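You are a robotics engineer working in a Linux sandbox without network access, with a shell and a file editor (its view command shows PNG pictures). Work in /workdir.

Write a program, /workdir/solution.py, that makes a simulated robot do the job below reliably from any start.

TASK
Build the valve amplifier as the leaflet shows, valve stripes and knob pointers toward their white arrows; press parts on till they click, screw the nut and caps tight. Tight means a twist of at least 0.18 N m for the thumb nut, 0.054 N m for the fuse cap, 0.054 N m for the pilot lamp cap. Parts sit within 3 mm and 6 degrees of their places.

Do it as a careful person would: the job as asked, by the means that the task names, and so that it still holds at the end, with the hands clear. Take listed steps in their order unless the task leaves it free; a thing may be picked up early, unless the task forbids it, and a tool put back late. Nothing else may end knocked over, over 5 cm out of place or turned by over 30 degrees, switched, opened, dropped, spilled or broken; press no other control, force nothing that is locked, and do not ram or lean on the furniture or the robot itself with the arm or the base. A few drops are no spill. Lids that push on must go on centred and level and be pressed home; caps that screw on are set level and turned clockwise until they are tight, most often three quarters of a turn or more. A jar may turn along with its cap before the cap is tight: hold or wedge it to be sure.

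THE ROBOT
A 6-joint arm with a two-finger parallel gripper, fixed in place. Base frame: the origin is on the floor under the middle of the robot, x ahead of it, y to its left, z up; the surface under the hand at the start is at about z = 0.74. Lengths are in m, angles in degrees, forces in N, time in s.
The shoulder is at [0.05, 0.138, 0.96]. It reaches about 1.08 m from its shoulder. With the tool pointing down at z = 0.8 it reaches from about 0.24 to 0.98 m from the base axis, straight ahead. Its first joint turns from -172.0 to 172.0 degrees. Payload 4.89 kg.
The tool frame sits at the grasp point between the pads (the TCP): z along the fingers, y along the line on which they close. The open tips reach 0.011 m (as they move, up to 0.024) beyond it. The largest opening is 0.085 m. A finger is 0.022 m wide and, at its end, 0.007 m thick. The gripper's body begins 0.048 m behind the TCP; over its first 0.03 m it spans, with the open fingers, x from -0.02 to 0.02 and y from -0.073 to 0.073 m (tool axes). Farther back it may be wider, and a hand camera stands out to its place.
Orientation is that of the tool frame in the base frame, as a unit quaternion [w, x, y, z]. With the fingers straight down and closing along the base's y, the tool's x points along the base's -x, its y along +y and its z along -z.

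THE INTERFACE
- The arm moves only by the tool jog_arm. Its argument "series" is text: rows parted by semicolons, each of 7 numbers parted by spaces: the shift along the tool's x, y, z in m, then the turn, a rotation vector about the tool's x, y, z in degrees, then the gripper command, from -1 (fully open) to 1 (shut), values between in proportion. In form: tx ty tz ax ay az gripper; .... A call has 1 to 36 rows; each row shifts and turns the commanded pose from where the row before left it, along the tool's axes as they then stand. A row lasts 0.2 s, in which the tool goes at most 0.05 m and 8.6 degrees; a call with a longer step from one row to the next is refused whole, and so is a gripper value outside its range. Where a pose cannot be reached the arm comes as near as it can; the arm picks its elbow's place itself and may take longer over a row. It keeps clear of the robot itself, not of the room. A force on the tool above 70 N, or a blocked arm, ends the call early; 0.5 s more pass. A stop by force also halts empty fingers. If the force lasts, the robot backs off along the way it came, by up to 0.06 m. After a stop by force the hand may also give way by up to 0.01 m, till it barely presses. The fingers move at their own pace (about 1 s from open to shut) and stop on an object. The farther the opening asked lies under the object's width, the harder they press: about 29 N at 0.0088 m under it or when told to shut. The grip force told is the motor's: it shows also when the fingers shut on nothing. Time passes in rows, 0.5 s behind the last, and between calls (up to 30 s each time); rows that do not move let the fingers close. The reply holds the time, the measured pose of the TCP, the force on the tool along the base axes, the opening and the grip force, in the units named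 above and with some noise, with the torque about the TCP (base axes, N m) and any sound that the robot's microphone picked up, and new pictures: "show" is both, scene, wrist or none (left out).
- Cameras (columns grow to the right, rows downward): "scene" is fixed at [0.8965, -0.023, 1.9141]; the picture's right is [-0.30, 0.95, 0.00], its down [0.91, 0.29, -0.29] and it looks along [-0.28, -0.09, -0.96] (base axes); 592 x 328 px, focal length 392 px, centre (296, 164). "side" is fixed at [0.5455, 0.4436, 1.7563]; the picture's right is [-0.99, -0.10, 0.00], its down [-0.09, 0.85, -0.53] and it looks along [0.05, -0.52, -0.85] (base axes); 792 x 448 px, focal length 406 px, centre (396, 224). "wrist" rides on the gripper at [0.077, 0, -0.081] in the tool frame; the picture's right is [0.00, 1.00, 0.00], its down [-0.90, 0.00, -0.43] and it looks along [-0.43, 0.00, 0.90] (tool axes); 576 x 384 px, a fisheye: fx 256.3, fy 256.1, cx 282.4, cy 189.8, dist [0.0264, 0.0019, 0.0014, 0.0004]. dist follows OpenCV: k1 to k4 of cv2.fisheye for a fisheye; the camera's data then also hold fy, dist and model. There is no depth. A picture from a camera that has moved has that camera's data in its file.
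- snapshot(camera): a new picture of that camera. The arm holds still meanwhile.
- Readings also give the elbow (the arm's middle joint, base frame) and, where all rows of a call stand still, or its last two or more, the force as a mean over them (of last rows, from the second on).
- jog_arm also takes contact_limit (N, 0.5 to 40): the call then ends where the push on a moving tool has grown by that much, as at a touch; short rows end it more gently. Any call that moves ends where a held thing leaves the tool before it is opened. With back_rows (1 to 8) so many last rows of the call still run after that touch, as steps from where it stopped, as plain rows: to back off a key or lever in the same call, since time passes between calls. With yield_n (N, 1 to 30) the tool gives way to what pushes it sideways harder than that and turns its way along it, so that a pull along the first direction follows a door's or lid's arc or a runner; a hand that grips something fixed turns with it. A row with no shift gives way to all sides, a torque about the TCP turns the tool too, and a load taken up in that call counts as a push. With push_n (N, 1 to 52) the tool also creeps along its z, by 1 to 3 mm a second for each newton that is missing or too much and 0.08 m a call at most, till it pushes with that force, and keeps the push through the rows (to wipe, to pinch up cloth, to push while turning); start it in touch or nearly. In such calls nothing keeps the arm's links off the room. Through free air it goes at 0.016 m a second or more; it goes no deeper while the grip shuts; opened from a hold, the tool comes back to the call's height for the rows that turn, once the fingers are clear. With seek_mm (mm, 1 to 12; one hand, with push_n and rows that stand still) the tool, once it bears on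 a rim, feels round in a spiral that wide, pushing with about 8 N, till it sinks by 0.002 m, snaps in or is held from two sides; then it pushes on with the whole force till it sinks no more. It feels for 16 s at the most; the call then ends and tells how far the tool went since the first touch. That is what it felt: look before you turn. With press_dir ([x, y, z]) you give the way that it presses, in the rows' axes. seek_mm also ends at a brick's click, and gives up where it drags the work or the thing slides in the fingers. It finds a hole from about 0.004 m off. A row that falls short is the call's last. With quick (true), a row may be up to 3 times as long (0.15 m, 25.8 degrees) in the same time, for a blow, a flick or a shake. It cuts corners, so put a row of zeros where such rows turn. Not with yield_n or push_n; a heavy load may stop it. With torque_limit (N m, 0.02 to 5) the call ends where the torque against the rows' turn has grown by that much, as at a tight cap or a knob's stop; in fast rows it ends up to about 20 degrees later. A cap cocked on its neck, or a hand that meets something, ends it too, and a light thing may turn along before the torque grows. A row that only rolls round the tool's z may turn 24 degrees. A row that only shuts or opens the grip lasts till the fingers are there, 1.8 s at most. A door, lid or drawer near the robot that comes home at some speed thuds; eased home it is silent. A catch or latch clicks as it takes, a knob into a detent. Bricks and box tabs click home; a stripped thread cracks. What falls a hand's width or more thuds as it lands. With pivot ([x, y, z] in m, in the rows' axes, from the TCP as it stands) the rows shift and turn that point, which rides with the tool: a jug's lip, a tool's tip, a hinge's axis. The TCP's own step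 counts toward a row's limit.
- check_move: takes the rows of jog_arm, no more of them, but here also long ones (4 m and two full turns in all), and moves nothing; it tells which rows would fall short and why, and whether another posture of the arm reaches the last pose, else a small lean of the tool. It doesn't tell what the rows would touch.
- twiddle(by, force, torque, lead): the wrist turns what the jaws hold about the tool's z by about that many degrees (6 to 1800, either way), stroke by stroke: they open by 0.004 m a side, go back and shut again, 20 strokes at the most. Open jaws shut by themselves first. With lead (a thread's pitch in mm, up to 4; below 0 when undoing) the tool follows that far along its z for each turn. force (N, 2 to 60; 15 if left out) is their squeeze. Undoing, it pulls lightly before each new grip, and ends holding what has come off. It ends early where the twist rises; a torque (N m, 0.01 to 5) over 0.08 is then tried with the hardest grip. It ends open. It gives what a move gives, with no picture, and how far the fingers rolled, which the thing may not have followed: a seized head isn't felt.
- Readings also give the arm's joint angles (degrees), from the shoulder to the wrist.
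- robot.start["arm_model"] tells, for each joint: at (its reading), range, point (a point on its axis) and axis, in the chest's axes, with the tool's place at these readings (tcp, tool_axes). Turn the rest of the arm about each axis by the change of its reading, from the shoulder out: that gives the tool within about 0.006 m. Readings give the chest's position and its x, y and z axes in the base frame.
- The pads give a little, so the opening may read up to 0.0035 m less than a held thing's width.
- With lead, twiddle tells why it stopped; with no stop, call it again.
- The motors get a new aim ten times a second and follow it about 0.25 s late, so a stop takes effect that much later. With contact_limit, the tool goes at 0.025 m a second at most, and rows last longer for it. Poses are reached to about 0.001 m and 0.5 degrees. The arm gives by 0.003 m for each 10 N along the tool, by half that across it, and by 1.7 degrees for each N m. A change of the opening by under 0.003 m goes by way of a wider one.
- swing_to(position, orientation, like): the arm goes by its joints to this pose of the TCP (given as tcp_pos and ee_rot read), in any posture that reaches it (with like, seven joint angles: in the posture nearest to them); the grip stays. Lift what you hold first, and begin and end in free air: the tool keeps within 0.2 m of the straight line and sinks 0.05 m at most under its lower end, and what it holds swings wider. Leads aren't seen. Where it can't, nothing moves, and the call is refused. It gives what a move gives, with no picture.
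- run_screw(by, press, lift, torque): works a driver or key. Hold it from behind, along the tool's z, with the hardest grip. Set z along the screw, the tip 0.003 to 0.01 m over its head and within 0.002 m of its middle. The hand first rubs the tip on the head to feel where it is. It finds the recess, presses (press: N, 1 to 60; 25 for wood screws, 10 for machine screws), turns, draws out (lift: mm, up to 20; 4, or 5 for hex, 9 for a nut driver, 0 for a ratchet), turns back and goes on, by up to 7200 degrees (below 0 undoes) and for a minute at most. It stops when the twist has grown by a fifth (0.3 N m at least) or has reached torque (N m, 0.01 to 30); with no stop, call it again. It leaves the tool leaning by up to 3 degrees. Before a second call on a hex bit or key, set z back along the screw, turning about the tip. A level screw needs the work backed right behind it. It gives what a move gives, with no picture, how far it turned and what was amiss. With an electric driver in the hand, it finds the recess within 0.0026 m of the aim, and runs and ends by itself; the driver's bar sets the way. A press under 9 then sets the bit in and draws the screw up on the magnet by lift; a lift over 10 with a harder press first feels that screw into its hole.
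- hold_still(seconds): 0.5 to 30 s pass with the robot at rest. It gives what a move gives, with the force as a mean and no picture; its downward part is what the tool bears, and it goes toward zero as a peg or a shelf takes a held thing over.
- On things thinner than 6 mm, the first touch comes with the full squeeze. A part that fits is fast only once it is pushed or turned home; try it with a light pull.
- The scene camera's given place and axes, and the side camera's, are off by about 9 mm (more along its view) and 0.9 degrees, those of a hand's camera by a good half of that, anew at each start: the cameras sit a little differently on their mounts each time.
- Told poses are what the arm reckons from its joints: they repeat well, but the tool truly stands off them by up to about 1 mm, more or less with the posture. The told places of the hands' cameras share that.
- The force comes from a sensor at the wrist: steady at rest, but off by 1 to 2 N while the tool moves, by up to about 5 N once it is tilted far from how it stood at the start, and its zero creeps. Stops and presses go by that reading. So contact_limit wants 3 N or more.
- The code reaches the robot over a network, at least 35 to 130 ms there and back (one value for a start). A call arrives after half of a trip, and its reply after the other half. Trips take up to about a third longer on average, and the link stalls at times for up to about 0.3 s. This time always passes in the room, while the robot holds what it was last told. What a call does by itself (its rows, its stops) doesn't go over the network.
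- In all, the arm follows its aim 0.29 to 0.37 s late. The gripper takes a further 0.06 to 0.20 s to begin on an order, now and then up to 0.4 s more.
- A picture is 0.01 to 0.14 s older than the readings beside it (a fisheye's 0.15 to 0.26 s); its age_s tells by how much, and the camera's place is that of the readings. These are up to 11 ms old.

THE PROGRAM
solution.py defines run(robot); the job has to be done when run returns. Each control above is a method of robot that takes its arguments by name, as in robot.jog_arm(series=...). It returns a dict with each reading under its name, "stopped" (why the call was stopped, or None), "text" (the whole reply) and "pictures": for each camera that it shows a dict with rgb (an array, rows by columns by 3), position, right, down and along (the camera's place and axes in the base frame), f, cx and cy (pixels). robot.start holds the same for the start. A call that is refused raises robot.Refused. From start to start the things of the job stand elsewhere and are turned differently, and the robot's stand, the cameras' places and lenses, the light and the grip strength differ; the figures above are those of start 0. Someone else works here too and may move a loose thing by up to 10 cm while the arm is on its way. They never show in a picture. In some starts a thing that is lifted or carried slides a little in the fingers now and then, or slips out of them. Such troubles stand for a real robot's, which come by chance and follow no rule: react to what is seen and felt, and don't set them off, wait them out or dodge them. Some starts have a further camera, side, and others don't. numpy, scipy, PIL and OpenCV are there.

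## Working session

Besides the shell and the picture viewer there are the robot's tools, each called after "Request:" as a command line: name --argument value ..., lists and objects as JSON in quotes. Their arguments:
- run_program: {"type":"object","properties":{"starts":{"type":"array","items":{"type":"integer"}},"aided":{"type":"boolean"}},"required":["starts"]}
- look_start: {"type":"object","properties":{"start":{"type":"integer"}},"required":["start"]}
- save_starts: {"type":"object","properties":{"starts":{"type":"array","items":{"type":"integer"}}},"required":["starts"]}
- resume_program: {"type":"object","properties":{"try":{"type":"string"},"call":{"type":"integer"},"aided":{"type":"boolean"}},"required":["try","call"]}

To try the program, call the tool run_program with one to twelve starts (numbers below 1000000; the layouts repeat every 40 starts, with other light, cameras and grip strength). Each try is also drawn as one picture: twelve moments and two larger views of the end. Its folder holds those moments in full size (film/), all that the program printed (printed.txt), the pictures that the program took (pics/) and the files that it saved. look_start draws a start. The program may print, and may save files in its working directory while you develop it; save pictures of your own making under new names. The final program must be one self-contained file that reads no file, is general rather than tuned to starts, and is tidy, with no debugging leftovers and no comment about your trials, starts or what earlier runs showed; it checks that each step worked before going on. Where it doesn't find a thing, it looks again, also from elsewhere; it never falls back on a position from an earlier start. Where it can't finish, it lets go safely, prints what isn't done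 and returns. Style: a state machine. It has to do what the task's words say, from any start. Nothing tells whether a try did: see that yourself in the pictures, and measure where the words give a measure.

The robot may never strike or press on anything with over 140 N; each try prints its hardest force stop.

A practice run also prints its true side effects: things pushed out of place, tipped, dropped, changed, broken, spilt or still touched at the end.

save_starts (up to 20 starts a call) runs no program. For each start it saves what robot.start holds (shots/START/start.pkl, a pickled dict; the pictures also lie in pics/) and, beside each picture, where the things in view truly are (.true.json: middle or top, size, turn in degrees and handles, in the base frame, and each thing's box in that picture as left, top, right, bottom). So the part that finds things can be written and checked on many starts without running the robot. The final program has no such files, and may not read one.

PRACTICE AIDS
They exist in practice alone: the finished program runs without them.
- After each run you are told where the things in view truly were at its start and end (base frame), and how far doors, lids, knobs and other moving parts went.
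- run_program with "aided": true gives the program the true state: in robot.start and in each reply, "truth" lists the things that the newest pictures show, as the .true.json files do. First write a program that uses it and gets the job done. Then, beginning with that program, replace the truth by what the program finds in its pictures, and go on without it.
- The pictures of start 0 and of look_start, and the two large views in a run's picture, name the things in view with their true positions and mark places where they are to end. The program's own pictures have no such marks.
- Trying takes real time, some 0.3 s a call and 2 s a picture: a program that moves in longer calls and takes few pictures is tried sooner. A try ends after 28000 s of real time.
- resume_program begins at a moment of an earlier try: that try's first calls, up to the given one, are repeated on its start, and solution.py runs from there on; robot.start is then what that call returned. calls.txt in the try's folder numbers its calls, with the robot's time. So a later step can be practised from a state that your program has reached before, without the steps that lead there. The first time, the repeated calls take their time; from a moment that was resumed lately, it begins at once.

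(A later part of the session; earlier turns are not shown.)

```bash
cd /workdir && sed -n 860,1300p solution.py
```

```text
    return np.linalg.norm(a.at - b.at) < distance and np.abs(a.angles - b.angles).sum() < angle


def between(start, end, step, turn=7.0):
    """Evenly spaced poses after `start`, up to and with `end`."""
    angle = np.abs(end.angles - start.angles).sum()
    count = int(np.ceil(max(np.linalg.norm(end.at - start.at) / step, angle / turn, 1) - 1e-6))
    return [Pose(start.at + (end.at - start.at) * t, *start.angles + (end.angles - start.angles) * t)
            for t in np.arange(1, count + 1) / count]


# ---------------------------------------------------------------- what stands where

# The fittings on the chassis, as upright cylinders (x, y, radius, top).
FIXTURES = np.array([(*BOLT, 3, 50), (*LAMP_HOLDER, 13, 13), (*FUSE_HOLDER, 10.3, 24),
                     *((*at, 4, 16) for at in SHAFTS), *((*at, 18.5, 12) for at in CUPS),
                     *((*at, 17, 4) for at in SOCKETS)]) * MM
FAINT = 0.22   # the least score at which a fallen part counts as seen


@dataclass(eq=False)
class Part:
    """A part of the kit. Its pose is that of its foot, with x toward its mark."""
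    kind: Kind
    pose: Pose
    place: str = "loose"     # or in the rack, in the hand, lost, or on the chassis
    score: float = 0.0
    contrast: float = None   # that of its mark, once it has been seen from close by
    fallen: bool = False     # it has had a fall, and may stand or lie in any way

    def point(self, share):
        """The point of its axis at this share of its height."""
        return self.pose.to_world(UP * self.kind.height * share)

    @property
    def posts(self):
        """Upright cylinders (x, y, radius, top) that together hold it."""
        if not self.pose.lean:
            return np.array([(*self.pose.at[:2], radius, self.pose.at[2] + top) for radius, top in self.kind.hull])
        radius, top = self.kind.radius, self.kind.radius * np.hypot(*self.pose.axes[:2, 2])
        return np.array([(x, y, radius, z + top) for x, y, z in map(self.point, np.linspace(0, 1, 7))])

    def overlaps(self, other):
        return bool((spacing(self.posts[:, None], other.posts) < self.posts[:, 2:3] + other.posts[:, 2]).any())


def box_gap(points, pose, half):
    """How far points are from a box that stands under `pose`."""
    local = pose.to_local(points)
    return np.maximum(np.max(np.abs(local[..., :2]) - half, axis=-1), local[..., 2])


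class World:
    """The table, the furniture on it, and the parts."""

    def __init__(self):
        self.table = self.table_half = self.chassis = self.rack = self.leaflet = None
        self.parts = []
        self.bare = None      # points of the table with nothing on or near them at the outset
        self.clutter = None   # a function: how far places are covered by things that are no parts

    @property
    def loose(self):
        return [part for part in self.parts if part.place == "loose"]

    @property
    def boxes(self):
        """The chassis and the rack, as far as they have been found, each with half its sides."""
        return [(pose, half) for pose, half in ((self.chassis, CHASSIS_HALF), (self.rack, RACK_HALF)) if pose]

    def forget(self, part):
        self.parts = [other for other in self.parts if other is not part]

    def without(self, *parts):
        """A copy of the world in which these parts are missing."""
        world = copy.copy(self)
        world.parts = [part for part in self.parts if part not in parts]
        return world

    def carry_along(self, place, new):
        """Sets a new pose for the chassis or the rack; the parts on it go with it."""
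        old = getattr(self, place)
        for part in self.parts:
            if part.place == place:
                part.pose = Pose(new.to_world(old.to_local(part.pose.at)), part.pose.yaw + new.yaw - old.yaw)
        setattr(self, place, new)

    def in_rack(self, slot):
        return Pose(self.rack.to_world(np.array(slot) * MM), self.rack.yaw - 90.0)

    def sort_twins(self):
        """Of a cap and a knob that look alike, the cap is the one that shows the least of a pointer."""
        def contrast(part):
            return TWIN_CONTRAST + (0.01 if part.kind.mark else -0.01) if part.contrast is None else part.contrast

        for cap, knob in TWINS:
            twins = [part for part in self.loose if part.kind in (cap, knob) and not part.pose.lean]
            wanted = not any(part.kind is cap and part not in twins for part in self.parts)
            for rank, part in enumerate(sorted(twins, key=contrast)):
                plain = len(twins) > 1 or part.contrast is None or part.contrast < TWIN_CONTRAST
                part.kind = cap if rank == 0 and plain and wanted else knob

    def floor(self, points):
        """The height of what is under the points: the table, the rack or the chassis."""
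        height = np.full(np.shape(points)[:-1], TABLE)
        for pose, half in self.boxes:
            height = np.where((np.abs(pose.to_local(points)[..., :2]) < half).all(-1), pose.at[2], height)
        return height

    def inside_table(self, points):
        return np.min(self.table_half - np.abs(self.table.to_local(points)[..., :2]), axis=-1)

    def map_table(self, plan):
        """Notes where the table is bare, and where it is covered by something other than the kit."""
        mat, seen = plan.layer("mat", TABLE)
        bare = (blur(mat * seen, 5) > 0.93) & (self.inside_table(plan.points) > 0.04)
        self.bare = plan.points[bare][::5] + UP * TABLE
        covered = (blur(mat, 3) < 0.15) & seen
        for pose, half in self.boxes:   # these hide a strip of the table
            covered &= box_gap(plan.points, pose, half) > 0.07
        for part in self.loose:
            covered &= spacing(plan.points, part.pose.at) > part.kind.radius + 0.03
        covered = ndimage.binary_dilation(covered, iterations=4).astype(float)
        self.clutter = RegularGridInterpolator(plan.lines, covered, bounds_error=False, fill_value=1.0)

    def in_work_area(self, points):
        """On the table, within reach, and not among the things that stand past the rack."""
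        past_rack = (points - self.rack.at) @ unit((self.rack.at - self.chassis.at) * [1, 1, 0])
        return (self.inside_table(points) > 0) & (past_rack < 0.14) & (spacing(points, SHOULDER) < 1.1)

    def wall_gap(self, points):
        """How far points are inside the table's edges; a wall may stand a little past any but the robot's."""
        local, robot = (self.table.to_local(p)[..., :2] for p in (points, np.zeros(3)))
        gaps, robot_gaps = (np.concatenate([self.table_half - p, self.table_half + p], -1) for p in (local, robot))
        return np.delete(gaps, robot_gaps.argmin(), axis=-1).min(-1)

    def furniture_gap(self, points):
        gaps = [np.ones(points.shape[:-1]), *(box_gap(points, pose, half) for pose, half in self.boxes)]
        if self.leaflet:
            x, y, z = np.moveaxis(self.leaflet.to_local(points), -1, 0)
            face = (z * LEAFLET_DEPTH - y * LEAFLET_HEIGHT) / np.hypot(LEAFLET_DEPTH, LEAFLET_HEIGHT)
            limits = [np.abs(x) - LEAFLET_HALF, face, y - LEAFLET_DEPTH - 0.01, z - LEAFLET_HEIGHT]
            gaps.append(np.max(limits, axis=0) - 0.004)
        return np.min(gaps, axis=0)

    def posts(self, ignoring=None):
        """Parts and fittings as upright cylinders (x, y, radius, top), but not those at the point `ignoring`."""
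        things = [(part.pose.at, part.posts) for part in self.parts if part.place != "hand"]
        for x, y, radius, top in FIXTURES if self.chassis else ():
            at = self.chassis.to_world([x, y, top])
            things.append((at, [(*at[:2], radius, at[2])]))
        kept = [rows for at, rows in things if ignoring is None or spacing(at, ignoring) > 0.008]
        return np.vstack([np.zeros((0, 4)), *kept])

    def gap(self, points, ignoring=None):
        """How far each point is from everything but the table top."""
        posts = self.posts(ignoring)
        to_posts = np.maximum(spacing(points[..., None, :], posts) - posts[:, 2], points[..., 2:] - posts[:, 3])
        gaps = [to_posts.min(-1, initial=1.0), self.furniture_gap(points), self.wall_gap(points) + 0.008]
        return np.min(gaps, axis=0)

    def room(self, tool, opening, ignoring=None, load=np.zeros((0, 3))):
        """The least gap round the arm, the hand and its load in a pose; below zero if it can't be there."""
        joints = posture(tool)
        if joints is None:
            return -1.0
        hand = tool.to_world(np.vstack([hand_points(round(opening, 3)), load]))
        if hand[:, 2].min() < TABLE + MM:
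            return -1.0
        centres, radii = joints.spheres[:, :3], joints.spheres[:, 3]
        links = np.minimum(self.gap(centres), centres[:, 2] - TABLE) - radii - 0.008
        return float(min(self.gap(hand, ignoring).min(), links.min()))

    def in_sight(self, view, point):
        """Whether a point is in the picture, and not behind the furniture or the parts that stand on that."""
        if not view.shows(point[None])[0]:
            return False
        return self.without(*self.loose).gap(np.linspace(point, view.at, 60)[1:], point).min() > 0


def seat_point(world, step, height=None):
    return world.chassis.to_world(np.array([*step.spot, step.seat if height is None else height]) * MM)


def examine(views, world, kind, near, **spans):
    """Fits a part near this pose in the views that show it best."""
    middle = near.to_world(UP * kind.height * 0.7)
    views = sorted((view for view in views if world.in_sight(view, middle)), key=lambda view: -view.scale(middle))[:3]
    pose, score = align(views, part_outline(kind, whole=bool(near.lean)), near, **spans)
    if views and kind.square and pose.lean % 180:
        score *= ramp(grain(views[0], kind, pose), -0.6, 0.15)
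    return Part(kind, pose, score=float(score * ramp(colour_share(views, kind, pose), -0.2, 0.5)))


def find_loose(views, world, centre, half):
    """All that looks like a loose part standing on the table, the likeliest first."""
    plan = Plan(views, centre, half, cell=0.004)
    free = (world.inside_table(plan.points) > 0.008) & (world.furniture_gap(plan.points + UP * (TABLE + 0.01)) > 0)
    found = []
    for kind in LOOSE:
        cues = [(kind.colour, 0.012, 0.6 * kind.radius)]
        if kind is CAPACITOR:
            cues = [(kind.colour, 0.028, kind.radius)]
        if kind is SHIELD:
            cues = [(kind.colour, kind.height, 0.012), ("hollow", kind.height, 0.005)]
        span = 0.008 + 0.15 * kind.height
        found += [examine(views, world, kind, Pose(point + UP * TABLE), x=span, y=span)
                  for colour, height, size in cues for point in plan.spots(colour, TABLE + height, size, free)[:12]]
    kept = []
    for part in sorted(found, key=lambda part: -part.score):
        if not any(map(part.overlaps, kept)):
            kept.append(part)
    return kept


def credit(view, world, figure, fit):
    """A fit's score, weighed by how well the part then fills the `figure` and keeps out of the furniture."""
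    kind, middle, score = fit.kind, fit.point(0.5), fit.score
    if kind.mark == "pointer" and not fit.pose.lean:
        score += 0.3 * np.clip(read_mark(view, kind, fit.pose)[1], 0, 0.5)
    boxes = [pose.to_world(np.vstack([rectangle(half + MM, z) for z in (0, TABLE - pose.at[2])]))
             for pose, half in world.boxes if world.floor(middle) == TABLE]
    room = world.furniture_gap(middle) / min(kind.radius, kind.height / 2)
    return float(score * ramp(snugness(view, figure, fit, boxes), -0.1, 0.7) * ramp(room, -1.0, 0.8))


def find_fallen(view, world, kind, centre, half):
    """Fits of a part that may stand or lie in any way on the table, the rack or the chassis."""
    def corners(x, y, radius, top):
        return np.vstack([circle(radius + MM, (x, y, z), 12) for z in (world.floor(np.array([x, y, 0])), top)])

    def beside(posts):
        return view.clear * (1 - silhouette(view, [corners(*post) for post in posts]))

    unknown = beside(world.posts())
    if kind in (TRANSFORMER, CAPACITOR):   # no fitting has their colour, so they can be made out in front of one
        unknown = np.maximum(unknown, view.colours[kind.colour] * beside(p for part in world.parts for p in part.posts))
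    figure = unknown * (1 - np.max([view.colours[ground] for ground in ("mat", "teal", "wood")], axis=0))
    model, region = kind, unknown
    if kind.colour == "black":   # its top may gleam, and a shadow is as dark as its side
        model, region = replace(kind, colour="gloss"), figure
    view.colours["sought"] = region * view.colours[model.colour]
    plan = Plan([view], centre[:2], (half, half), cell=0.003)
    floors, (radius, foot, top) = world.floor(plan.points), np.array(kind.band) * MM
    attitudes = [(lean, yaw) for lean in (0, *kind.tilts) for yaw in range(0, 360, 20 if lean % 180 else 360)]
    span, fits = 0.004 + 0.2 * (top - foot), []
    for floor in np.unique(floors):
        level = floor + min(kind.radius, kind.height)
        free = (floors == floor) & world.in_work_area(plan.points) & (world.furniture_gap(plan.points + UP * level) > 0)
        free &= (floor > TABLE) | (world.clutter(plan.points[..., :2]) < 0.5)
        for spot in plan.spots("sought", level, radius, free)[:3]:
            ray = spot + UP * level - view.at
            for lean, yaw in attitudes:
                pose = kind.resting(spot + UP * floor, yaw, lean)
                seen = pose.to_world(UP * (top if kind is SHIELD and not lean else (foot + top) / 2)) - view.at
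                fits.append(examine([view], world, model, pose.shifted(ray * seen[2] / ray[2] - seen),
                                    x=span, y=0.007, yaw=12 if lean % 180 else 0))
    return [Part(kind, fit.pose, score=credit(view, world, figure, fit)) for fit in fits]


def find_lost(view, world, step, point, tried, window=0.22):
    """A step's part that has fallen round this point, perhaps on to its own fitting or back into the rack.

    A fit counts for less at the places that have already been `tried` for it in vain.
    """
    kind, half, fits = step.kind, (step.entry - step.seat) / 2, []
    fitting = Pose(seat_point(world, step, step.seat + half), world.chassis.yaw + step.facing)
    if spacing(fitting.at, point) < window:
        fits.append(examine([view], world, kind, fitting, x=0.002, y=0.002, z=(half + 1) * MM))
    for slot in (world.in_rack(slot) for sort, slot in RACK_SLOTS if sort is kind):
        if all(spacing(slot.at, part.pose.at) > 0.01 for part in world.parts):
            fits.append(replace(examine([view], world, kind, slot, x=0.002, y=0.002), place="rack"))
    fits = [fit for fit in fits if fit.score > 0.3] + find_fallen(view, world, kind, point, window)
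    for fit in fits:
        fit.score *= 0.7 ** sum(spacing(fit.point(0.5), at) < 0.008 for at in tried)
        fit.fallen = True
    return max((fit for fit in fits if fit.score > FAINT), key=lambda fit: fit.score, default=None)


def find_near(view, world, part):
    """The best fit of a part that may have rolled or toppled; where it was thought to be counts for more."""
    same = examine([view], world, part.kind, part.pose, x=0.008, y=0.008, yaw=15 if part.pose.lean % 180 else 0)
    fits = find_fallen(view, world.without(part), part.kind, part.point(0.5), 0.07)
    best = max(fits, key=lambda fit: fit.score, default=same)
    best = best if best.score > 1.08 * same.score else same
    if looks_reversed(view, part.kind, best.pose):
        best.pose = Pose(best.point(1), best.pose.yaw + 180.0, 180.0 - best.pose.lean)
    return best if best.score > FAINT else None


def displaced(view, world):
    """The loose parts that do not show where they were."""
    return [part for part in world.loose if world.in_sight(view, part.point(0.5))
            and examine([view], world, part.kind, part.pose, x=0.004, y=0.004).score < FAINT]


def refresh(views, world, centre, half):
    """Brings the list of loose parts up to date with these views. Gives the doubtful finds."""
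    for part in world.loose:
        showing = [view for view in views if world.in_sight(view, part.point(0.5))]
        middle = circle(0.005, part.point(0.5))
        bare = [sample(view.colours["mat"], view.project(middle)).mean() > 0.8 for view in showing]
        if bare and all(bare) and examine(showing, world, part.kind, part.pose, x=0.005, y=0.005).score < 0.3:
            world.forget(part)
    doubtful = []
    for found in find_loose(views, world, centre, half):
        same = next(filter(found.overlaps, world.loose), None)
        if found.score < 0.43:
            doubtful += [] if same else [found]
        elif not same:
            world.parts.append(found)
        elif same.kind in LOOSE and same.kind.colour == found.kind.colour and not same.pose.lean \
                and spacing(same.pose.at, found.pose.at) > 0.004:
            same.pose, same.score = found.pose, found.score
    return doubtful


class Arm:
    """Turns poses into rows for the robot. Every move starts from the pose last measured."""

    def __init__(self, robot):
        self.robot = robot
        self.reply = robot.start
        self.opening = FULL_OPENING
        self.clicked = False   # a part has been heard to click home, and not to come off again

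    @property
    def axes(self):
        w, x, y, z = self.reply["ee_rot"]
        return Rotation.from_quat([x, y, z, w]).as_matrix()

    @property
    def width(self):
        return self.reply["gripper_width"]

    @property
    def laden(self):
        """Whether something keeps the fingers from shutting as far as they were told."""
        return self.width > self.opening + 0.004

    @property
    def pose(self):
        joints, axes = self.reply["joint angles"], self.axes
        near = joints[0] - joints[-1]
        yaw = near + wrap(heading(axes[:, 1]) - 90.0 - near)
        lean, roll = np.degrees([np.arctan2(axes[2, 0], -axes[2, 2]), np.arcsin(axes[2, 1])])
        return Pose(np.array(self.reply["tcp_pos"], float), yaw, lean, roll)

    def call(self, control, **arguments):
        try:
            self.reply = getattr(self.robot, control)(**arguments)
        except self.robot.Refused as refusal:
            raise Trouble(f"the robot refused a call ({refusal})") from refusal
        heard = str(self.reply.get("heard"))
        self.clicked = "snap" in heard or self.clicked and "pop" not in heard
        if "left the tool" in (self.reply["stopped"] or ""):
            raise Trouble("the part has slipped out of the fingers")

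    def send(self, rows, **options):
        grip = float(np.clip(1 - 2 * self.opening / FULL_OPENING, -1, 1))
        series = ";".join(" ".join(f"{value:.6f}" for value in (*row, grip)) for row in rows)
        self.call("jog_arm", series=series, **options)

    def follow(self, poses, **options):
        """Goes through the poses, one to a row, and rests at the last. Tells whether it got there."""
        poses = [*poses, poses[-1]]
        at, axes = self.pose.at, self.axes
        for chunk in np.array_split(np.arange(len(poses)), -(-len(poses) // 36)):
            rows = []
            for pose in (poses[index] for index in chunk):
                turn = Rotation.from_matrix(axes.T @ pose.tool_axes).as_rotvec(degrees=True)
                rows.append([*(pose.at - at) @ axes, *turn])
                at, axes = pose.at, pose.tool_axes
            self.send(rows, **options)
            skew = Rotation.from_matrix(axes.T @ self.axes).magnitude()
            if self.reply["stopped"] or np.linalg.norm(self.pose.at - at) > 0.012 or skew > 0.06:
                return False
        return True

    def move(self, pose, step=0.045, **options):
        return self.follow(between(self.pose, pose, step), **options)

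    def settle(self, pose, **options):
        """Goes to a pose close by, and works off what the arm falls short of it."""
        for _ in range(3):
            if not self.move(pose, step=0.005, **options):
                return False
            if spacing(self.pose.at, pose.at) < 0.4 * MM and abs(self.pose.yaw - pose.yaw) < 0.5:
                break
        return True

    def grip(self, opening):
        self.opening = float(np.clip(opening, 0, FULL_OPENING))
        self.send([[0] * 6])

    def picture(self):
        self.send([[0] * 6] * 2, show="wrist")
        return self.reply["pictures"]["wrist"]


# ---------------------------------------------------------------- planning

STEEP = 50   # a squat part that is set down at a lesser lean comes upright


@dataclass(frozen=True)
class Grasp:
    pose: Pose
    opening: float
    direct: bool = True    # the part can go to its place in this grip
    tilt: float = 0.0      # the part's lean, as seen along the tool's y
    righted: float = 0.0   # the lean in which it can be set down again


def off_floor(tool, opening, floor):
    """The tool's pose, raised if need be so that the finger tips are no lower than the floor."""
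    corners = tool.to_world([(x * MM, 0, -tip_reach(opening)) for x in (-11, 11)])
    return tool.raised(max(floor - corners[:, 2].min(), 0))


def grip_pose(kind, foot, yaw, lean=0.0):
    """The tool's pose for gripping an upright part."""
    slant = np.sin(np.radians(lean))
    tips = max(kind.tips, min(kind.tips, 5) + 11 * abs(slant))
    ends = Pose(foot + UP * tips * MM - along(yaw) * 6 * MM * slant, yaw, lean)
    return replace(ends, at=ends.to_world(UP * tip_reach(kind.width * MM)))


def fallen_grip_pose(kind, point, yaw, lean):
    """The same for gripping a part that has fallen over, at this point."""
    pads = Pose(point, yaw, lean)
    return replace(pads, at=pads.to_world(UP * (tip_reach(kind.width * MM) - 0.008)))


def breadth(part, tool):
    """How wide a part may be between the pads of a tool in this pose."""
    kind, skew = part.kind, np.arcsin(min(abs(part.pose.axes[:, 2] @ tool.axes[:, 1]), 1))
    if not part.pose.lean:
        return kind.width * MM
    return min(2 * kind.radius * np.cos(skew) + kind.height * np.sin(skew),
               2 * kind.radius / np.cos(skew) + FINGER_WIDTH * np.tan(skew))
```

```bash
cd /workdir && sed -n 1300,1700p solution.py
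```

```text
               2 * kind.radius / np.cos(skew) + FINGER_WIDTH * np.tan(skew))


def holding(part_in_tool, part):
    """The tool's pose that brings a held part into the pose `part`; the held part's pose has x along the tool's."""
    turned = Pose(np.zeros(3), part.yaw, part.lean - part_in_tool.lean, -part_in_tool.roll)
    return turned.shifted(part.at - turned.to_world(part_in_tool.at))


def placing_cost(world, step, tool):
    """How awkward it is to fit a step's part with the tool ending in this pose; infinite if it can't be done."""
    turns = (0.0, -100.0, -50.0, 50.0, 100.0) if step.fastening == "screw" else (0.0,)
    room = min(world.room(replace(tool, yaw=tool.yaw + turn), step.kind.width * MM + RELEASE, seat_point(world, step))
               for turn in turns)
    if room < 0.002 or posture(tool.raised(0.08)) is None:
        return np.inf
    x, y, _ = tool.to_local(world.chassis.to_world(ARROWS)).T
    arrows = np.sum((x > -0.11) & (x < np.where(np.abs(y) > 0.045, 0.05, -0.015)) & (np.abs(y) < 0.17))
    return 3 * ramp(room, 0.012, 0.002) + 3 * ramp(arrows, 4, 1) + 2 * ramp(abs(posture(tool).twist), 120, 170)


def free_grip(world, part, pose, now):
    """The grip in about this pose, with the opening that there is room for, and how awkward it is; or None."""
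    floor = world.floor(part.point(0.5)) if part.pose.lean or part.place == "rack" else part.pose.at[2]
    pose = off_floor(pose, part.kind.width * MM, floor - MM)
    joints = posture(pose)
    for play in (0.008, 0.004) if joints and posture(above(pose, part)) else ():
        opening = breadth(part, pose) + 2 * play
        room = world.room(off_floor(pose, opening, floor + 0.003), opening, part.pose.at)
        if opening < FULL_OPENING and room > 0.0015 and world.room(above(pose, part), opening) > 0.0015:
            pose = unwound(pose)
            cost = 4 * ramp(room, 0.012, 0.002) + (play < 0.008) + abs(pose.yaw - now.yaw) / 150
            if part.fallen:   # the furniture may hide it from the camera
                sight = np.linspace(part.point(0.5), above(pose, part).to_world(CAMERA_AT), 30)[2:]
                cost += 4 * ramp(world.furniture_gap(sight).min(), 0.012, 0.002)
            strain = ramp(abs(joints.twist), 140, 170) + 2 * ramp(joints.elbow, 28, 15)
            return Grasp(pose, opening, False), cost + strain
    return None


def standing_grips(world, part, step, now, leans):
    """Grips on an upright part, with their costs. Only an upright hand can take it straight to its place."""
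    kind = part.kind
    for lean, yaw in itertools.product(leans, now.yaw + steps(177.5, 2.5 if max(leans) > 30 else 5.0)):
        if free := free_grip(world, part, grip_pose(kind, part.pose.at, yaw, lean), now):
            grasp, cost = free
            placing = np.inf if lean or kind is not step.kind else 0.0
            if kind.mark and not placing and (part.contrast is not None or part.place == "rack"):
                turned = yaw + world.chassis.yaw + step.facing - part.pose.yaw
                placing = placing_cost(world, step, grip_pose(kind, seat_point(world, step), turned))
                cost += 3 * ramp(abs(along(yaw - part.pose.yaw)[1]), 0.7, 0.9)   # a mark beside a finger reads badly
            if kind.mark == "stripe":
                cost += 12 * ramp(abs(wrap(yaw + 180 - part.pose.yaw)), 15, 75)
            yield replace(grasp, direct=placing < np.inf), cost + min(placing, 20) + abs(lean) / 10 + (lean < 0)


def corner_grips(world, part, now):
    """Grips on a washer that lies flat. The finger tips would ride over it, so the corners of the pads take it."""
    for lean, yaw in itertools.product((55, 45, 38, -45, -38), now.yaw + steps(177.5, 5.0)):
        if free := free_grip(world, part, fallen_grip_pose(part.kind, part.pose.at, yaw, lean), now):
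            yield replace(free[0], direct=True), free[1] + (55 - lean) / 10


def righting_grips(world, part, now):
    """Grips across a fallen part, in which the wrist can stand it up or, if it is on its head, lay it down."""
    kind, tilt = part.kind, part.pose.lean
    point, yaws = part.point(0.34 if tilt > 140 else 0.66), part.pose.yaw + steps(180.0 * (tilt == 180), 15.0)
    for lean, yaw, side in itertools.product((45, 50, 55, 60), yaws, (1, -1)):
        left = max(tilt - lean - (44 if side > 0 else 55), 0)
        if left > STEEP:
            if tilt < 180:
                continue
            left = kind.tilts[0]
        if free := free_grip(world, part, fallen_grip_pose(kind, point, yaw + 90 * (1 - side), side * lean), now):
            yield replace(free[0], tilt=side * tilt, righted=side * left), free[1] + lean / 10 + left / 2


def rescue_grips(world, part, now, skews):
    """Grips that only take a fallen part to a better place. They may be askew to it, or beside its middle."""
    for lean, skew, side, shift in itertools.product(steps(45, 15), skews, (1, -1), (0, 1, -1)):
        yaw, tilt = part.pose.yaw + skew + 90 * (1 - side), side * part.pose.lean
        pose = fallen_grip_pose(part.kind, part.point(0.5) + along(yaw) * shift * 0.007, yaw, lean)
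        if free := free_grip(world, part, pose, now):
            yield replace(free[0], tilt=tilt, righted=tilt), free[1] + abs(lean) / 10 + abs(skew) / 30 + abs(shift)


def plan_grasp(world, part, step, now, failed):
    """The best grip on a part: one that takes it toward its place if that can be had, else any that is free.

    Grips like the `failed` ones come last of their sort, and not at all once two of those are like them.
    """
    def best(grips):
        rated = [(grasp, cost, sum(close(grasp.pose, other, 0.03, 25) for other in failed)) for grasp, cost in grips]
        return min(((cost + 15 * count, grasp) for grasp, cost, count in rated if count < 2),
                   key=lambda pair: pair[0], default=(0, None))[1]

    if part.pose.lean:
        endwise = (90, 75, -75, 60, -60) if part.kind.mark != "stripe" else ()   # not on a valve's pins
        choices = (righting_grips(world, part, now),
                   *(rescue_grips(world, part, now, skews) for skews in ((0,), (15, -15, 30, -30, 45, -45, *endwise))))
    else:
        choices = (standing_grips(world, part, step, now, leans)
                   for leans in ((0,), (12, -12, 22, -22), (32, -32, 38, -38), (43, -43, 46, -46, 50, 55)))
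    if part.kind is WASHER and part.place != "rack":
        choices = (corner_grips(world, part, now), *choices)
    return next(filter(None, map(best, choices)), None)


def in_the_way(world, part, step, now):
    """The loose parts that leave no room to grip this one, and can be gripped themselves."""
    others = [other for other in world.loose if other is not part]
    grasp = plan_grasp(world.without(*others), part, step, now, ())
    for other in sorted(others, key=lambda other: spacing(other.pose.at, part.pose.at)) if grasp else ():
        alone = world.without(*(rest for rest in others if rest is not other))
        if not free_grip(alone, part, grasp.pose, now) and plan_grasp(world, other, step, now, ()):
            yield other


def above(grip, part):
    """Where the hand waits over a part, its tips clear of all that may stand round it."""
    return grip.at_height(max(part.posts[:, 3].max() + 0.012, TABLE + 0.078) + 0.024)


def drawn_in(pose, shift):
    """The pose shifted, and turned as far as need be to keep the last joint well within its range."""
    base = base_angle(pose.at + shift)
    return replace(pose.shifted(shift), yaw=float(np.clip(pose.yaw, base - 155.0, base + 155.0)))


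def lifted(pose, height):
    """The pose raised toward a height, as far as the arm reaches; at the edge of its range, drawn in a little."""
    if posture(pose) is None:
        pose = drawn_in(pose, -0.006 * along(heading(pose.at)))
    while pose.at[2] < height - 1e-6 and posture(higher := pose.at_height(min(height, pose.at[2] + 0.01))):
        pose = higher
    return pose


def plan_route(world, start, goal, opening, load):
    """The corners of a free way from start to goal: up, across, and down; lower and shorter ways first."""
    home = along(np.clip((heading(start.at) + heading(goal.at)) / 2, -45, 15)) * 0.56
    outset = start
    if world.room(lifted(start, 1.0), opening, load=load) < MM:   # it starts hard by a wall
        outset = drawn_in(start, 0.025 * unit((home - start.at) * [1, 1, 0]))
    low = max(start.at[2], goal.at[2])
    heights = [low, *(z for z in np.arange(0.88, 1.17, 0.04) if z > low + 0.015)]
    ways = sorted(itertools.product((0.0, 0.25, 0.6, 1.0), heights), key=lambda way: way[1] + 0.2 * way[0])
    for margin, (inward, height) in itertools.product((0.025, 0.008), ways):
        ends = [lifted(pose, height) for pose in (outset, goal)]
        turns = [drawn_in(pose.at_height(height), (home - pose.at) * [inward, inward, 0]) if inward else pose
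                 for pose in ends]
        corners = [start, ends[0], *turns, ends[1], goal]
        tight = min(0.008, *(world.room(pose, opening, load=load) for pose in ends))
        if tight > 0 and all(world.room(pose, opening, load=load) >
                             np.clip(0.3 * min(spacing(pose.at, end.at) for end in ends), 0.7 * tight, margin)
                             for a, b in zip(corners[1:4], corners[2:5]) for pose in between(a, b, 0.015)):
            return corners
    return None


def vantage(world, point, side=0.0):
    """A free pose from which the camera sees a point well, if there is one."""
    for back, height, swing in itertools.product((0.04, 0.14, 0.24, 0.34), (0.99, 1.07), (0.0, 30.0, -30.0)):
        yaw = heading(point) + side + swing
        slant = np.degrees(np.arctan2(back + 0.077, height + 0.081 - point[2]))
        pose = Pose(point - along(yaw) * back, yaw, min(0.0, 22.0 - slant)).at_height(height)
        if world.room(pose, FULL_OPENING) > 0.025 and posture(pose).elbow > 28:
            return pose
    return None


def search_points(world, hints):
    """Where to look for a part: at the hints, then over the table from the last one outward, but not past the rack."""
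    table = world.table.to_world(grid(*(steps(half - 0.12, 0.2) for half in world.table_half), [0.0]))
    points = np.vstack([*hints, table[np.argsort(spacing(table, hints[-1]))]]) * [1, 1, 0] + UP * TABLE
    return points[world.in_work_area(points)]


# ---------------------------------------------------------------- the job

def slides(kind):
    """How a part may have moved in the fingers, each way with the gain in fit that it takes to believe it.

    It hardly moves, it sinks, it swings between the pads, or, if it has a round belly, it rolls.
    """
    depth = min(kind.height - kind.tips * MM, 0.024)
    ways = [(0.0, dict(x=0.002, y=0.001)), (0.1, dict(x=0.002, y=0.001, z=depth)),
            (0.16, dict(x=0.012, z=0.012, lean=10)), (0.14, dict(x=0.004, y=0.008, lean=4, roll=9))]
    return ways if kind is RECTIFIER else ways[:3]


class Job:
    """The state machine. Each state is a method that gives the state to follow."""

    def __init__(self, robot):
        self.arm, self.camera, self.world = Arm(robot), Camera(), World()
        self.todo, self.faults = list(STEPS), []
        self.views, self.doubtful = [], []
        self.part = self.grasp = None
        self.held = None      # the held part's pose from the tool
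        self.width = 0.0      # what the fingers measured when they shut on it
        self.spin = 0.0       # the heading of its mark from the tool
        self.turned = 0.0     # how far it has been screwed on
        self.fallen = {}      # the kinds of which one may have fallen over, each with the places to look first
        self.failed = []      # the grips that were blocked in this step
        self.sighted = []     # the places where a fallen part seemed to lie, since the fingers last held something
        self.tries = Counter()

    def run(self):
        state = self.survey
        while state:
            try:
                state = state()
            except Trouble as trouble:
                print(f"{state.__name__}: {trouble}")
                state = self.report if state == self.finish else self.recover

    @property
    def step(self):
        return self.todo[0]

    def attempt(self, what, limit):
        """Counts a try at something in this step, and tells whether it is still allowed."""
        self.tries[what] += 1
        return self.tries[what] <= limit

    # ------------------------------------------------------------ moving and looking

    def look(self):
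        return View(self.arm.picture(), self.camera, self.arm.pose, self.arm.width)

    def route_to(self, goal):
        width, load = self.arm.opening, np.zeros((0, 3))
        if self.held:
            kind = self.part.kind
            shell = np.vstack([circle(kind.radius, UP * z, 10) for z in np.linspace(0, kind.height, 3)])
            width, load = self.width, self.held.to_world(shell)
        return plan_route(self.world, self.arm.pose, unwound(goal), width, load)

    def travel(self, goal):
        corners = self.route_to(goal)
        if corners is None:
            raise Trouble("there is no free way")
        poses = []
        for start, end in zip(corners, corners[1:]):
            if not close(start, end, 0.002, 1):
                poses += between(start, end, 0.03 if self.held else 0.045) + [end]
        if not self.arm.follow(poses or corners[-1:]):
            raise Trouble(f"the arm did not get there ({self.arm.reply['stopped']})")

    def travel_over(self, grip, goal):
        """Travels to a pose over a grip, which counts as blocked if the arm does not get there."""
        try:
            self.travel(goal)
        except Trouble:
            self.failed.append(grip)
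            raise

    def rise(self, height, **options):
        if not self.arm.move(self.arm.pose.raised(height), step=0.012, **options):
            raise Trouble(f"the hand did not come up ({self.arm.reply['stopped']})")

    def feel_down(self, depth, step=0.002):
        """Lowers the tool until it meets something. Tells whether it went all the way."""
        return self.arm.move(self.arm.pose.raised(-depth), step=step, contact_limit=6)

    def let_go(self):
        self.held = None
        self.arm.grip(self.width + RELEASE)

    # ------------------------------------------------------------ getting to know the table

    def survey(self):
        """Looks over the table from high up, each time from other places, keeping off the walls seen so far."""
        self.arm.opening = FULL_OPENING
        self.arm.move(self.arm.pose.at_height(1.15))
        self.world, self.views = World(), []
        aside = (0, -8, 8)[self.tries["recover"] % 3]
        for azimuth, lean in np.array([(-8, 0), (-40, 0), (-40, -30), (-8, -30), (24, -30), (24, 0)]) + (aside, 0):
            pose = Pose(along(azimuth) * (0.6 if lean else 0.5) + UP * 1.15, azimuth, lean)
            if self.views and self.world.room(pose, FULL_OPENING) < 0.01:
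                continue
            self.arm.move(unwound(pose))
            self.views.append(self.look())
            if len(self.views) == 1:
                balance(self.camera, self.views[0])
            if len(self.views) <= 2:
                self.world.table, self.world.table_half = find_table(self.views)
        self.read_furniture()
        return self.calibrate

    def read_furniture(self):
        world, plan = self.world, Plan(self.views)
        world.table, world.table_half = find_table(self.views)
        on_table = world.inside_table(plan.points) > 0.04
        world.chassis = world.chassis or find_chassis(plan)
        world.rack = find_rack(plan, on_table)
        world.leaflet = world.chassis and find_leaflet(self.views, world.chassis, on_table)
        if not (world.chassis and world.rack and world.leaflet):
            raise Trouble("the chassis, the rack or the leaflet does not show")

    def calibrate(self):
        """Learns how the camera sits on the hand, from views of the chassis on all sides."""
        chassis = self.world.chassis
        views = [view for view in self.views if spacing(view.at, chassis.at) < 0.6]
        base = base_angle(chassis.at)
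        for height, turns in ((0.98, (135, 45, -45, -135)), (0.885, (-135, -45, 45, 135))):
            for yaw in base + np.array(turns):
                poses = (Pose(chassis.at + along(yaw) * shift, yaw).at_height(height) for shift in (0.03, 0.0, -0.04))
                pose = next((pose for pose in poses if self.world.room(pose, FULL_OPENING) > 0.02), None)
                if pose and self.route_to(pose):
                    self.travel(pose)
                    views.append(self.look())
        self.world.chassis, miss = calibrate(views, self.camera, chassis)
        if miss > 0.4:
            raise Trouble("the views of the chassis do not agree")
        self.camera.doubt = 3
        return self.take_stock

    def take_stock(self):
        self.read_furniture()
        world = self.world
        world.parts = [Part(kind, world.in_rack(slot), "rack", 1.0) for kind, slot in RACK_SLOTS]
        self.doubtful = refresh(self.views, world, (0.62, -0.25), (0.55, 0.7))
        world.map_table(Plan(self.views))
        self.views = []
        return self.choose

    # ------------------------------------------------------------ fetching a part

    def choose(self):
        """Picks the part for the next step, the likeliest and nearest of its kind."""
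        if not self.todo:
            return self.finish
        if self.part and self.part.place == "lost" and self.tries["search"] < 6:
            return self.search
        self.world.sort_twins()
        parts = [part for part in self.world.parts if part.kind is self.step.kind and part.place in ("loose", "rack")]
        if not parts:
            return self.search
        if self.part not in parts:
            self.part = max(parts, key=lambda part: (min(part.score, 0.5), -np.hypot(*part.pose.at[:2])))
        return self.approach

    def search(self):
        """Looks for a missing part: where it fell or something like it showed, then all over the table."""
        if not self.attempt("search", 40):
            return self.finish
        kind, count, world = self.step.kind, self.tries["search"] - 1, self.world
        alike = [part.pose.at for part in self.doubtful if part.kind.colour == kind.colour and part.score > 0.24]
        last = self.part.pose if self.part and self.part.kind.colour == kind.colour else world.chassis
        hints = self.fallen.get(kind, [*alike[:4], last.at])
        points = search_points(world, hints)
        if count >= len(points):
            self.fallen[kind] = hints
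        point = points[count % len(points)]
        pose = vantage(world, point, (0.0, 70.0, -70.0)[count % 3])
        if pose is None:
            return self.search
        self.arm.opening = FULL_OPENING
        self.travel(pose)
        if kind in self.fallen:
            self.spot_fallen(self.look(), point)
        else:
            refresh([self.look()], world, point[:2], (0.25, 0.25))
        return self.choose

    def spot_fallen(self, view, point):
        """Takes note of the step's part if it shows in this view; it may have pushed another from its place."""
        world, moved = self.world, displaced(view, self.world)
        if found := find_lost(view, world.without(*moved), self.step, point, self.sighted):
            self.sighted.append(found.point(0.5))
            pushed = list(filter(found.overlaps, moved))
            self.part, world.parts = found, world.without(*pushed).parts + [found]
            if pushed:
                refresh([view], world, found.pose.at[:2], (0.16, 0.16))

    def approach(self):
        """Goes over the part and looks at it and at what stands round it."""
        if not self.attempt("approach", 32):
            return self.finish
        part, arm = self.part, self.arm
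        grasp = plan_grasp(self.world, part, self.step, arm.pose, self.failed)
        if grasp is None:
            return self.make_room
        self.hover(grasp)
        if not (self.inspect_racked if part.place == "rack" else self.inspect_loose)(self.look()):
            return self.choose
        self.grasp = plan_grasp(self.world, part, self.step, arm.pose, self.failed)
        if self.grasp is None:
            return self.make_room
        if not close(above(self.grasp.pose, part), arm.pose, 0.012, 30):
            if self.attempt("look again", 3):
                return self.approach
            self.hover(self.grasp)
        return self.pick

    def hover(self, grasp):
        self.arm.opening = max(grasp.opening, 0.04)
        self.travel_over(grasp.pose, above(grasp.pose, self.part))
```

```bash
cd /workdir && sed -n 1700,2060p solution.py
```

```text
    def make_room(self):
        """Turns to a part that stands in the way of the chosen one, so that it is moved aside first."""
        other = next(in_the_way(self.world, self.part, self.step, self.arm.pose), None)
        if other is None:
            self.failed = []
            if self.part.place == "loose":
                self.world.forget(self.part)
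            raise Trouble(f"there is no room to grip the {self.part.kind.name}")
        self.part = other
        return self.approach

    def inspect_loose(self, view):
        """Measures the chosen part from close by. Tells whether it is there and is the right one."""
        part, world, wanted = self.part, self.world, self.part.kind
        unsteady = part.fallen or part.kind not in LOOSE
        if not unsteady:
            refresh([view], world, part.pose.at[:2], (0.16, 0.16))
        for cap, knob in TWINS:
            if part.kind in (cap, knob) and not part.pose.lean:
                pose = examine([view], world, knob, part.pose, x=0.008, y=0.008).pose
                part.contrast = read_mark(view, knob, pose)[1]
        world.sort_twins()
        if unsteady:
            seen = find_near(view, world, part)
        else:
            seen = examine([view], world, part.kind, Pose(part.pose.at), x=0.008, y=0.008)
            seen = seen if seen.score > 0.33 else None
        if seen is None or part not in world.parts:
            world.forget(part)
            if part.fallen:
                self.lose()
            return False
        facing, part.pose, part.score = part.pose.yaw, seen.pose, seen.score
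        if part.kind.mark and not part.pose.lean:
            yaw, part.contrast = read_mark(view, part.kind, part.pose)
            legible = part.contrast > LEGIBLE[part.kind.mark]
            part.pose = replace(part.pose, yaw=yaw if legible else facing + 110.0)
            if not legible and part.kind is wanted:
                part.fallen = True
                return False
        return part.kind is wanted

    def inspect_racked(self, view):
        part, world = self.part, self.world
        rack, score = align([view], RACK_OUTLINE, world.rack, x=0.004, y=0.004, yaw=1.5)
        if score < 0.35:
            self.find_again("rack")
            return False
        world.carry_along("rack", rack)
        pose, score = align([view], part_outline(part.kind), Pose(part.pose.at), x=0.002, y=0.002, pull=0.05)
        if score > 0.4:
            part.pose = replace(pose, yaw=part.pose.yaw)
        if part.kind.mark:
            yaw, contrast = read_mark(view, part.kind, pose)
            if contrast > LEGIBLE[part.kind.mark]:
                part.pose = replace(pose, yaw=yaw)
            elif self.attempt("read", 6):   # it faces away: look from farther round, on either side in turn
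                count = self.tries["read"]
                part.pose = replace(part.pose, yaw=part.pose.yaw - 45.0 * count * (-1) ** count)
                return False
        return True

    def find_again(self, place):
        """Looks from higher up for the chassis or the rack, which is not where it was."""
        point = getattr(self.world, place).at
        for side in (0.0, 60.0, -60.0):
            pose = vantage(self.world, point, side)
            if pose is None:
                continue
            self.travel(pose.at_height(1.1))
            view = self.look()
            plan = Plan([view], point[:2], (0.32, 0.32))
            if place == "rack":
                found = find_rack(plan, self.world.inside_table(plan.points) > 0.04)
            elif found := find_chassis(plan):
                found = relocate(view, found, found.at) or found
            if found:
                return self.world.carry_along(place, found)
        raise Trouble(f"the {place} does not show")

    def close_on(self, grasp):
        """Lowers the fingers round the part and shuts them."""
        part, arm = self.part, self.arm
        arm.opening = grasp.opening
        arm.settle(above(grasp.pose, part))
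        self.feel_down(arm.pose.at[2] - grasp.pose.at[2], step=0.005)
        if arm.pose.at[2] > grasp.pose.at[2] + 0.003:
            self.failed.append(grasp.pose)
            raise Trouble("the fingers met something on the way down")
        most = breadth(part, grasp.pose)
        least = 0.8 * min(part.kind.width * MM, part.kind.height) if grasp.tilt else most
        arm.grip(least - SQUEEZE)
        if not least - 0.0025 < arm.width < most + 0.0025:
            if part.kind is LAMP_CAP and not grasp.tilt and abs(arm.width - RED_KNOB.width * MM) < 0.0015:
                part.contrast = np.inf   # its width tells that it is the knob
            elif not self.attempt("miss", 1):
                self.lose()
            raise Trouble(f"the fingers did not close on the {part.kind.name}")
        tool = arm.pose
        middle = Pose(tool.to_local(part.point(0.5)) * [1, 0, 1], 0.0, grasp.tilt - tool.lean)
        self.held = replace(middle, at=middle.to_world(-UP * part.kind.height / 2))
        self.width, self.spin, self.sighted, part.place = arm.width, part.pose.yaw - tool.yaw, [], "hand"

    def same_grip(self, tolerance=0.0025):
        return abs(self.arm.width - self.width) < tolerance

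    def lose(self):
        """Gives the part up as fallen between where it stood and the hand; after a mere sighting the search goes on."""
        part, hand = self.part, self.arm.pose.at
        self.world.forget(part)
        self.held, part.place = None, "lost"
        if not self.sighted:
            self.fallen[part.kind] = [part.pose.at, hand, (part.pose.at + hand) / 2]
            self.tries["search"] = 0

    def pick(self):
        self.tries["look again"] = 0
        self.close_on(self.grasp)
        self.rise(0.03, contact_limit=20)
        return self.aim if self.grasp.direct else self.set_down

    def resting_places(self):
        """Poses of the tool and of the held part for leaving that on a bare patch of the table, the best first."""
        world, kind, yaw = self.world, self.part.kind, self.arm.pose.yaw
        radius = np.hypot(*world.bare[:, :2].T)
        spots = world.bare[(radius > 0.42) & (radius < 0.78) & world.in_work_area(world.bare)]
        cost = spacing(spots, self.arm.pose.at) + 5 * ramp(world.gap(spots + UP * 0.005), 0.085, 0.03) \
            + ramp(world.wall_gap(spots), 0.2, 0.1) + ramp(world.inside_table(spots), 0.1, 0.05)
        for spot, turn in itertools.product(spots[np.argsort(cost)][:600:10], sorted(steps(180.0, 45.0), key=abs)):
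            place = kind.resting(spot, yaw + turn, self.grasp.righted)
            tool = off_floor(unwound(holding(self.held, place)), self.width, TABLE + 0.002)
            after = Pose(place.at, place.yaw + 180.0 * (place.lean < 0), abs(place.lean))
            if after.lean <= STEEP:
                after = Pose(place.at, place.yaw + self.spin).at_height(TABLE)
            blocked = any(close(tool, other, 0.1, 40) for other in self.failed)
            if not blocked and world.room(tool, self.width + RELEASE) > 0.01 \
                    and (not after.lean or any(righting_grips(world, Part(kind, after), tool))):
                yield tool, after

    def set_down(self):
        """Leaves the part where it can be gripped afresh, and righted if it still lies."""
        for tool, after in itertools.islice(self.resting_places(), 20):
            if self.route_to(tool.raised(0.08)):
                break
        else:
            raise Trouble("there is no free place for it")
        self.travel_over(tool, tool.raised(0.08))
        self.arm.settle(tool.raised(0.04), contact_limit=6)
        self.feel_down(0.06, step=0.003)
        self.let_go()
        self.part.pose, self.part.place = after, "loose"
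        self.part.fallen |= self.tries["withdraw"] + self.tries["recover"] > 0   # it may have hung askew, and topple
        self.rise(0.05)
        return self.choose

    # ------------------------------------------------------------ fitting it

    @property
    def foot_height(self):
        """Of the held part, in millimetres above the plate."""
        return (self.arm.pose.to_world(self.held.at)[2] - self.world.chassis.at[2]) / MM

    @property
    def on_fitting(self):
        """Whether the held part has been started on its fitting."""
        over = spacing(self.arm.pose.at, seat_point(self.world, self.step)) < 0.015
        return over and self.foot_height < self.step.entry + 5

    def tool_for(self, height, yaw):
        """The tool's pose that has the held part over its place. A mark decides the yaw."""
        step = self.step
        if step.kind.mark:
            yaw += wrap(self.world.chassis.yaw + step.facing - self.spin - yaw)
        return holding(self.held, Pose(seat_point(self.world, step, height), yaw))

    def measure_held(self, view, far):
        """Finds how the part sits in the fingers now; `far` if it may have slid a long way."""
        kind, tool = self.part.kind, view.tool
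        if not self.arm.laden:
            raise Trouble(f"the {kind.name} is no longer in the fingers")
        self.width = self.arm.width
        if kind in (BULB, FUSE):
            return
        expected, fits = Pose(tool.to_world(self.held.at), *tool.angles + self.held.angles), []
        for margin, spans in slides(kind)[:None if far else 1]:
            pose, score = align([view], part_outline(kind), expected, **spans, pull=0.03)
            yaw, contrast = read_mark(view, kind, pose) if kind.mark else (tool.yaw, 1.0)
            fits.append((score - margin + 0.3 * min(contrast, 0.7), pose, score, yaw, contrast))
        _, pose, score, yaw, contrast = max(fits, key=lambda fit: fit[0])
        if score < 0.22 or contrast < LEGIBLE[kind.mark]:
            raise Trouble(f"the {kind.name} does not show well in the fingers")
        self.held, self.spin = Pose(tool.to_local(pose.at), *pose.angles - tool.angles), yaw - tool.yaw

    def aim(self):
        """Holds the part just over its place, and measures both in one picture."""
        if not self.attempt("aim", 12):
            return self.finish
        step, world, arm = self.step, self.world, self.arm
        if not self.same_grip(0.0015):
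            self.measure_held(self.look(), far=True)
        yaws = [arm.pose.yaw] if step.kind.mark else arm.pose.yaw + steps(180.0, 15.0)
        costs = [placing_cost(world, step, tool) + abs(unwound(tool).yaw - arm.pose.yaw) / 150
                 for tool in (self.tool_for(step.seat, yaw) for yaw in yaws)]
        if min(costs) == np.inf:
            return self.set_down
        self.travel(self.tool_for(max(step.entry + 14, 26), yaws[np.argmin(costs)]))
        view = self.look()
        self.measure_held(view, far=True)
        if chassis := relocate(view, world.chassis, seat_point(world, step)):
            world.carry_along("chassis", chassis)
        elif self.attempt("find the chassis", 1 + self.tries["withdraw"]):
            self.find_again("chassis")
            return self.aim
        goal = self.tool_for(self.foot_height, arm.pose.yaw)
        return self.insert if close(goal, arm.pose, 0.005, 8) else self.aim

    def insert(self):
        """Lowers the part on to its seat, and feels round for the way in if it sticks."""
        step, arm = self.step, self.arm
        arm.clicked = False
        arm.settle(self.tool_for(step.entry + 5, arm.pose.yaw), contact_limit=6)
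        if step.kind.mark:
            self.feel_down((self.foot_height - step.seat - 6) * MM)
            self.true_up()
        for seek in (0, 3, 5, None):
            self.feel_down((self.foot_height - step.seat + 4) * MM)
            if not self.same_grip():
                raise Trouble(f"the {step.kind.name} is not in the fingers as it was")
            if self.foot_height < step.seat + (7 if arm.clicked else 2.5) - 1.5 * min(step.kind.tips, 0):
                return {"click": self.press, "screw": self.screw}.get(step.fastening, self.release)
            if seek:
                arm.send([[0] * 6] * 3, push_n=8, seek_mm=seek, press_dir=(-UP @ arm.axes).tolist())
        return self.withdraw

    def true_up(self):
        """Turns the part, started on its fitting, till its mark points at the arrow."""
        for _ in range(3):
            self.measure_held(self.look(), far=False)
            error = wrap(self.world.chassis.yaw + self.step.facing - self.spin - self.arm.pose.yaw)
            if abs(error) > 0.7:
                self.arm.move(replace(self.arm.pose, yaw=self.arm.pose.yaw + error))
            if abs(error) < 2.5:
                return
        raise Trouble("its mark does not come to the arrow")

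    def press(self):
        """Pushes the part home, a little harder each time, till it clicks."""
        start = self.arm.pose
        for depth in (0.004, 0.008):
            pushed = start.raised(-depth)
            self.arm.follow([*between(start, pushed, 0.0015), pushed, pushed, *between(pushed, start, 0.003)])
            if self.arm.clicked:
                return self.release
        return self.withdraw

    def screw(self):
        """Turns the part till it is tight. If that comes far too soon it is cocked, and is undone."""
        step, arm = self.step, self.arm
        thread = 360.0 * step.travel / step.pitch
        for margin in (0.06,) * (1 + int(thread / 1000)) + (0.04, 0.025):
            arm.call("twiddle", by=1080, force=15, torque=step.torque + margin, lead=step.pitch)
            arm.opening = arm.width
            self.turned += abs(arm.reply.get("fingers rolled", 0.0))
            if "torque asked" in (arm.reply["stopped"] or ""):
                if self.turned > 0.5 * thread:
                    return self.release
                arm.call("twiddle", by=-self.turned - 180.0, force=15, lead=-step.pitch)
                self.turned = 0.0
                break
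        arm.grip(step.kind.width * MM - SQUEEZE)
        return self.withdraw

    def withdraw(self):
        """Lifts the part off for a new try. One that holds on its seat against a light pull stays, unless askew."""
        if not self.attempt("withdraw", 5):
            return self.finish
        step, pull = self.step, 25 if self.tries["askew"] else 8
        clear = self.arm.pose.raised(max(step.entry + 8 - self.foot_height, 12) * MM)
        if self.arm.move(clear, step=0.002, contact_limit=pull):
            return self.set_down if self.tries["withdraw"] == 2 and step.kind not in FIDDLY else self.aim
        if not self.arm.laden:
            raise Trouble(f"the {step.kind.name} stayed behind")
        if step.fastening == "click" and self.foot_height < step.seat + 3:
            return self.release
        return self.screw if step.fastening == "screw" else self.withdraw

    def release(self):
        part, step = self.part, self.step
        self.let_go()
        part.pose = Pose(seat_point(self.world, step, step.seat - step.travel), self.world.chassis.yaw + step.facing)
        part.place = "chassis"
        self.rise(max(part.kind.height - part.kind.tips * MM + 0.012, 0.035))
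        return self.check

    def check(self):
        """Looks whether the part sits where it should; if it doesn't seem to, the fingers have to tell."""
        part, view = self.part, self.look()
        self.world.carry_along("chassis", relocate(view, self.world.chassis, part.pose.at) or self.world.chassis)
        expected = Pose(part.pose.at, view.tool.yaw)
        pose, score = align([view], part_outline(part.kind), expected, y=0.001, z=0.008, pull=0.03)
        if (score < 0.3 or pose.at[2] > part.pose.at[2] + 0.0025) and self.attempt("regrip", 2):
            return self.regrip
        error = wrap(read_mark(view, part.kind, pose)[0] - part.pose.yaw) if part.kind.mark else 0.0
        if abs(error) > 4.5 and self.attempt("askew", 2):
            part.pose = replace(part.pose, yaw=part.pose.yaw + error)
            return self.regrip
        if abs(error) > 6:
            self.faults.append(f"the {part.kind.name} has clicked in {error:.0f} degrees off its arrow")
        self.todo.pop(0)
        self.tries.clear()
        self.part, self.turned, self.failed = None, 0.0, []
        return self.choose

    def regrip(self):
        """Takes hold of the part in its place again, to fasten it or to fit it anew."""
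        part = self.part
        self.grasp = Grasp(grip_pose(part.kind, part.pose.raised(-min(part.kind.tips * MM, 0)).at, self.arm.pose.yaw),
                           self.width + RELEASE)
        self.close_on(self.grasp)
        return self.screw if self.step.fastening == "screw" else self.withdraw

    # ------------------------------------------------------------ trouble, and the end

    def recover(self):
        """Goes on with the part if the fingers still have it, and otherwise looks for it again."""
        arm, part = self.arm, self.part
        if not self.attempt("recover", 10):
            return self.finish
        if not self.world.parts:
            return self.survey
        if self.held and arm.laden:
            if self.on_fitting:
                return self.withdraw
            keep = self.grasp.direct and (self.tries["recover"] % 2 or part.kind in FIDDLY)
            return self.aim if keep else self.set_down
        if part and part.place in ("hand", "chassis"):
            self.lose()
        arm.grip(max(arm.opening, arm.width + 0.008))
        arm.move(lifted(arm.pose, 0.9), step=0.012)
        return self.choose

    def finish(self):
        """Leaves a part that is still in the fingers at rest, and takes the hand clear."""
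        if self.held and not self.on_fitting:
            with suppress(Trouble):
                self.set_down()
        if self.held:
            self.feel_down(self.arm.pose.at[2] - TABLE, step=0.004)
            self.let_go()
        self.arm.move(lifted(self.arm.pose, 1.05), step=0.02)
        return self.report

    def report(self):
        for fault in self.faults + [f"the {step.kind.name} is not fitted" for step in self.todo]:
            print(f"not done: {fault}")


def run(robot):
    Job(robot).run()
```

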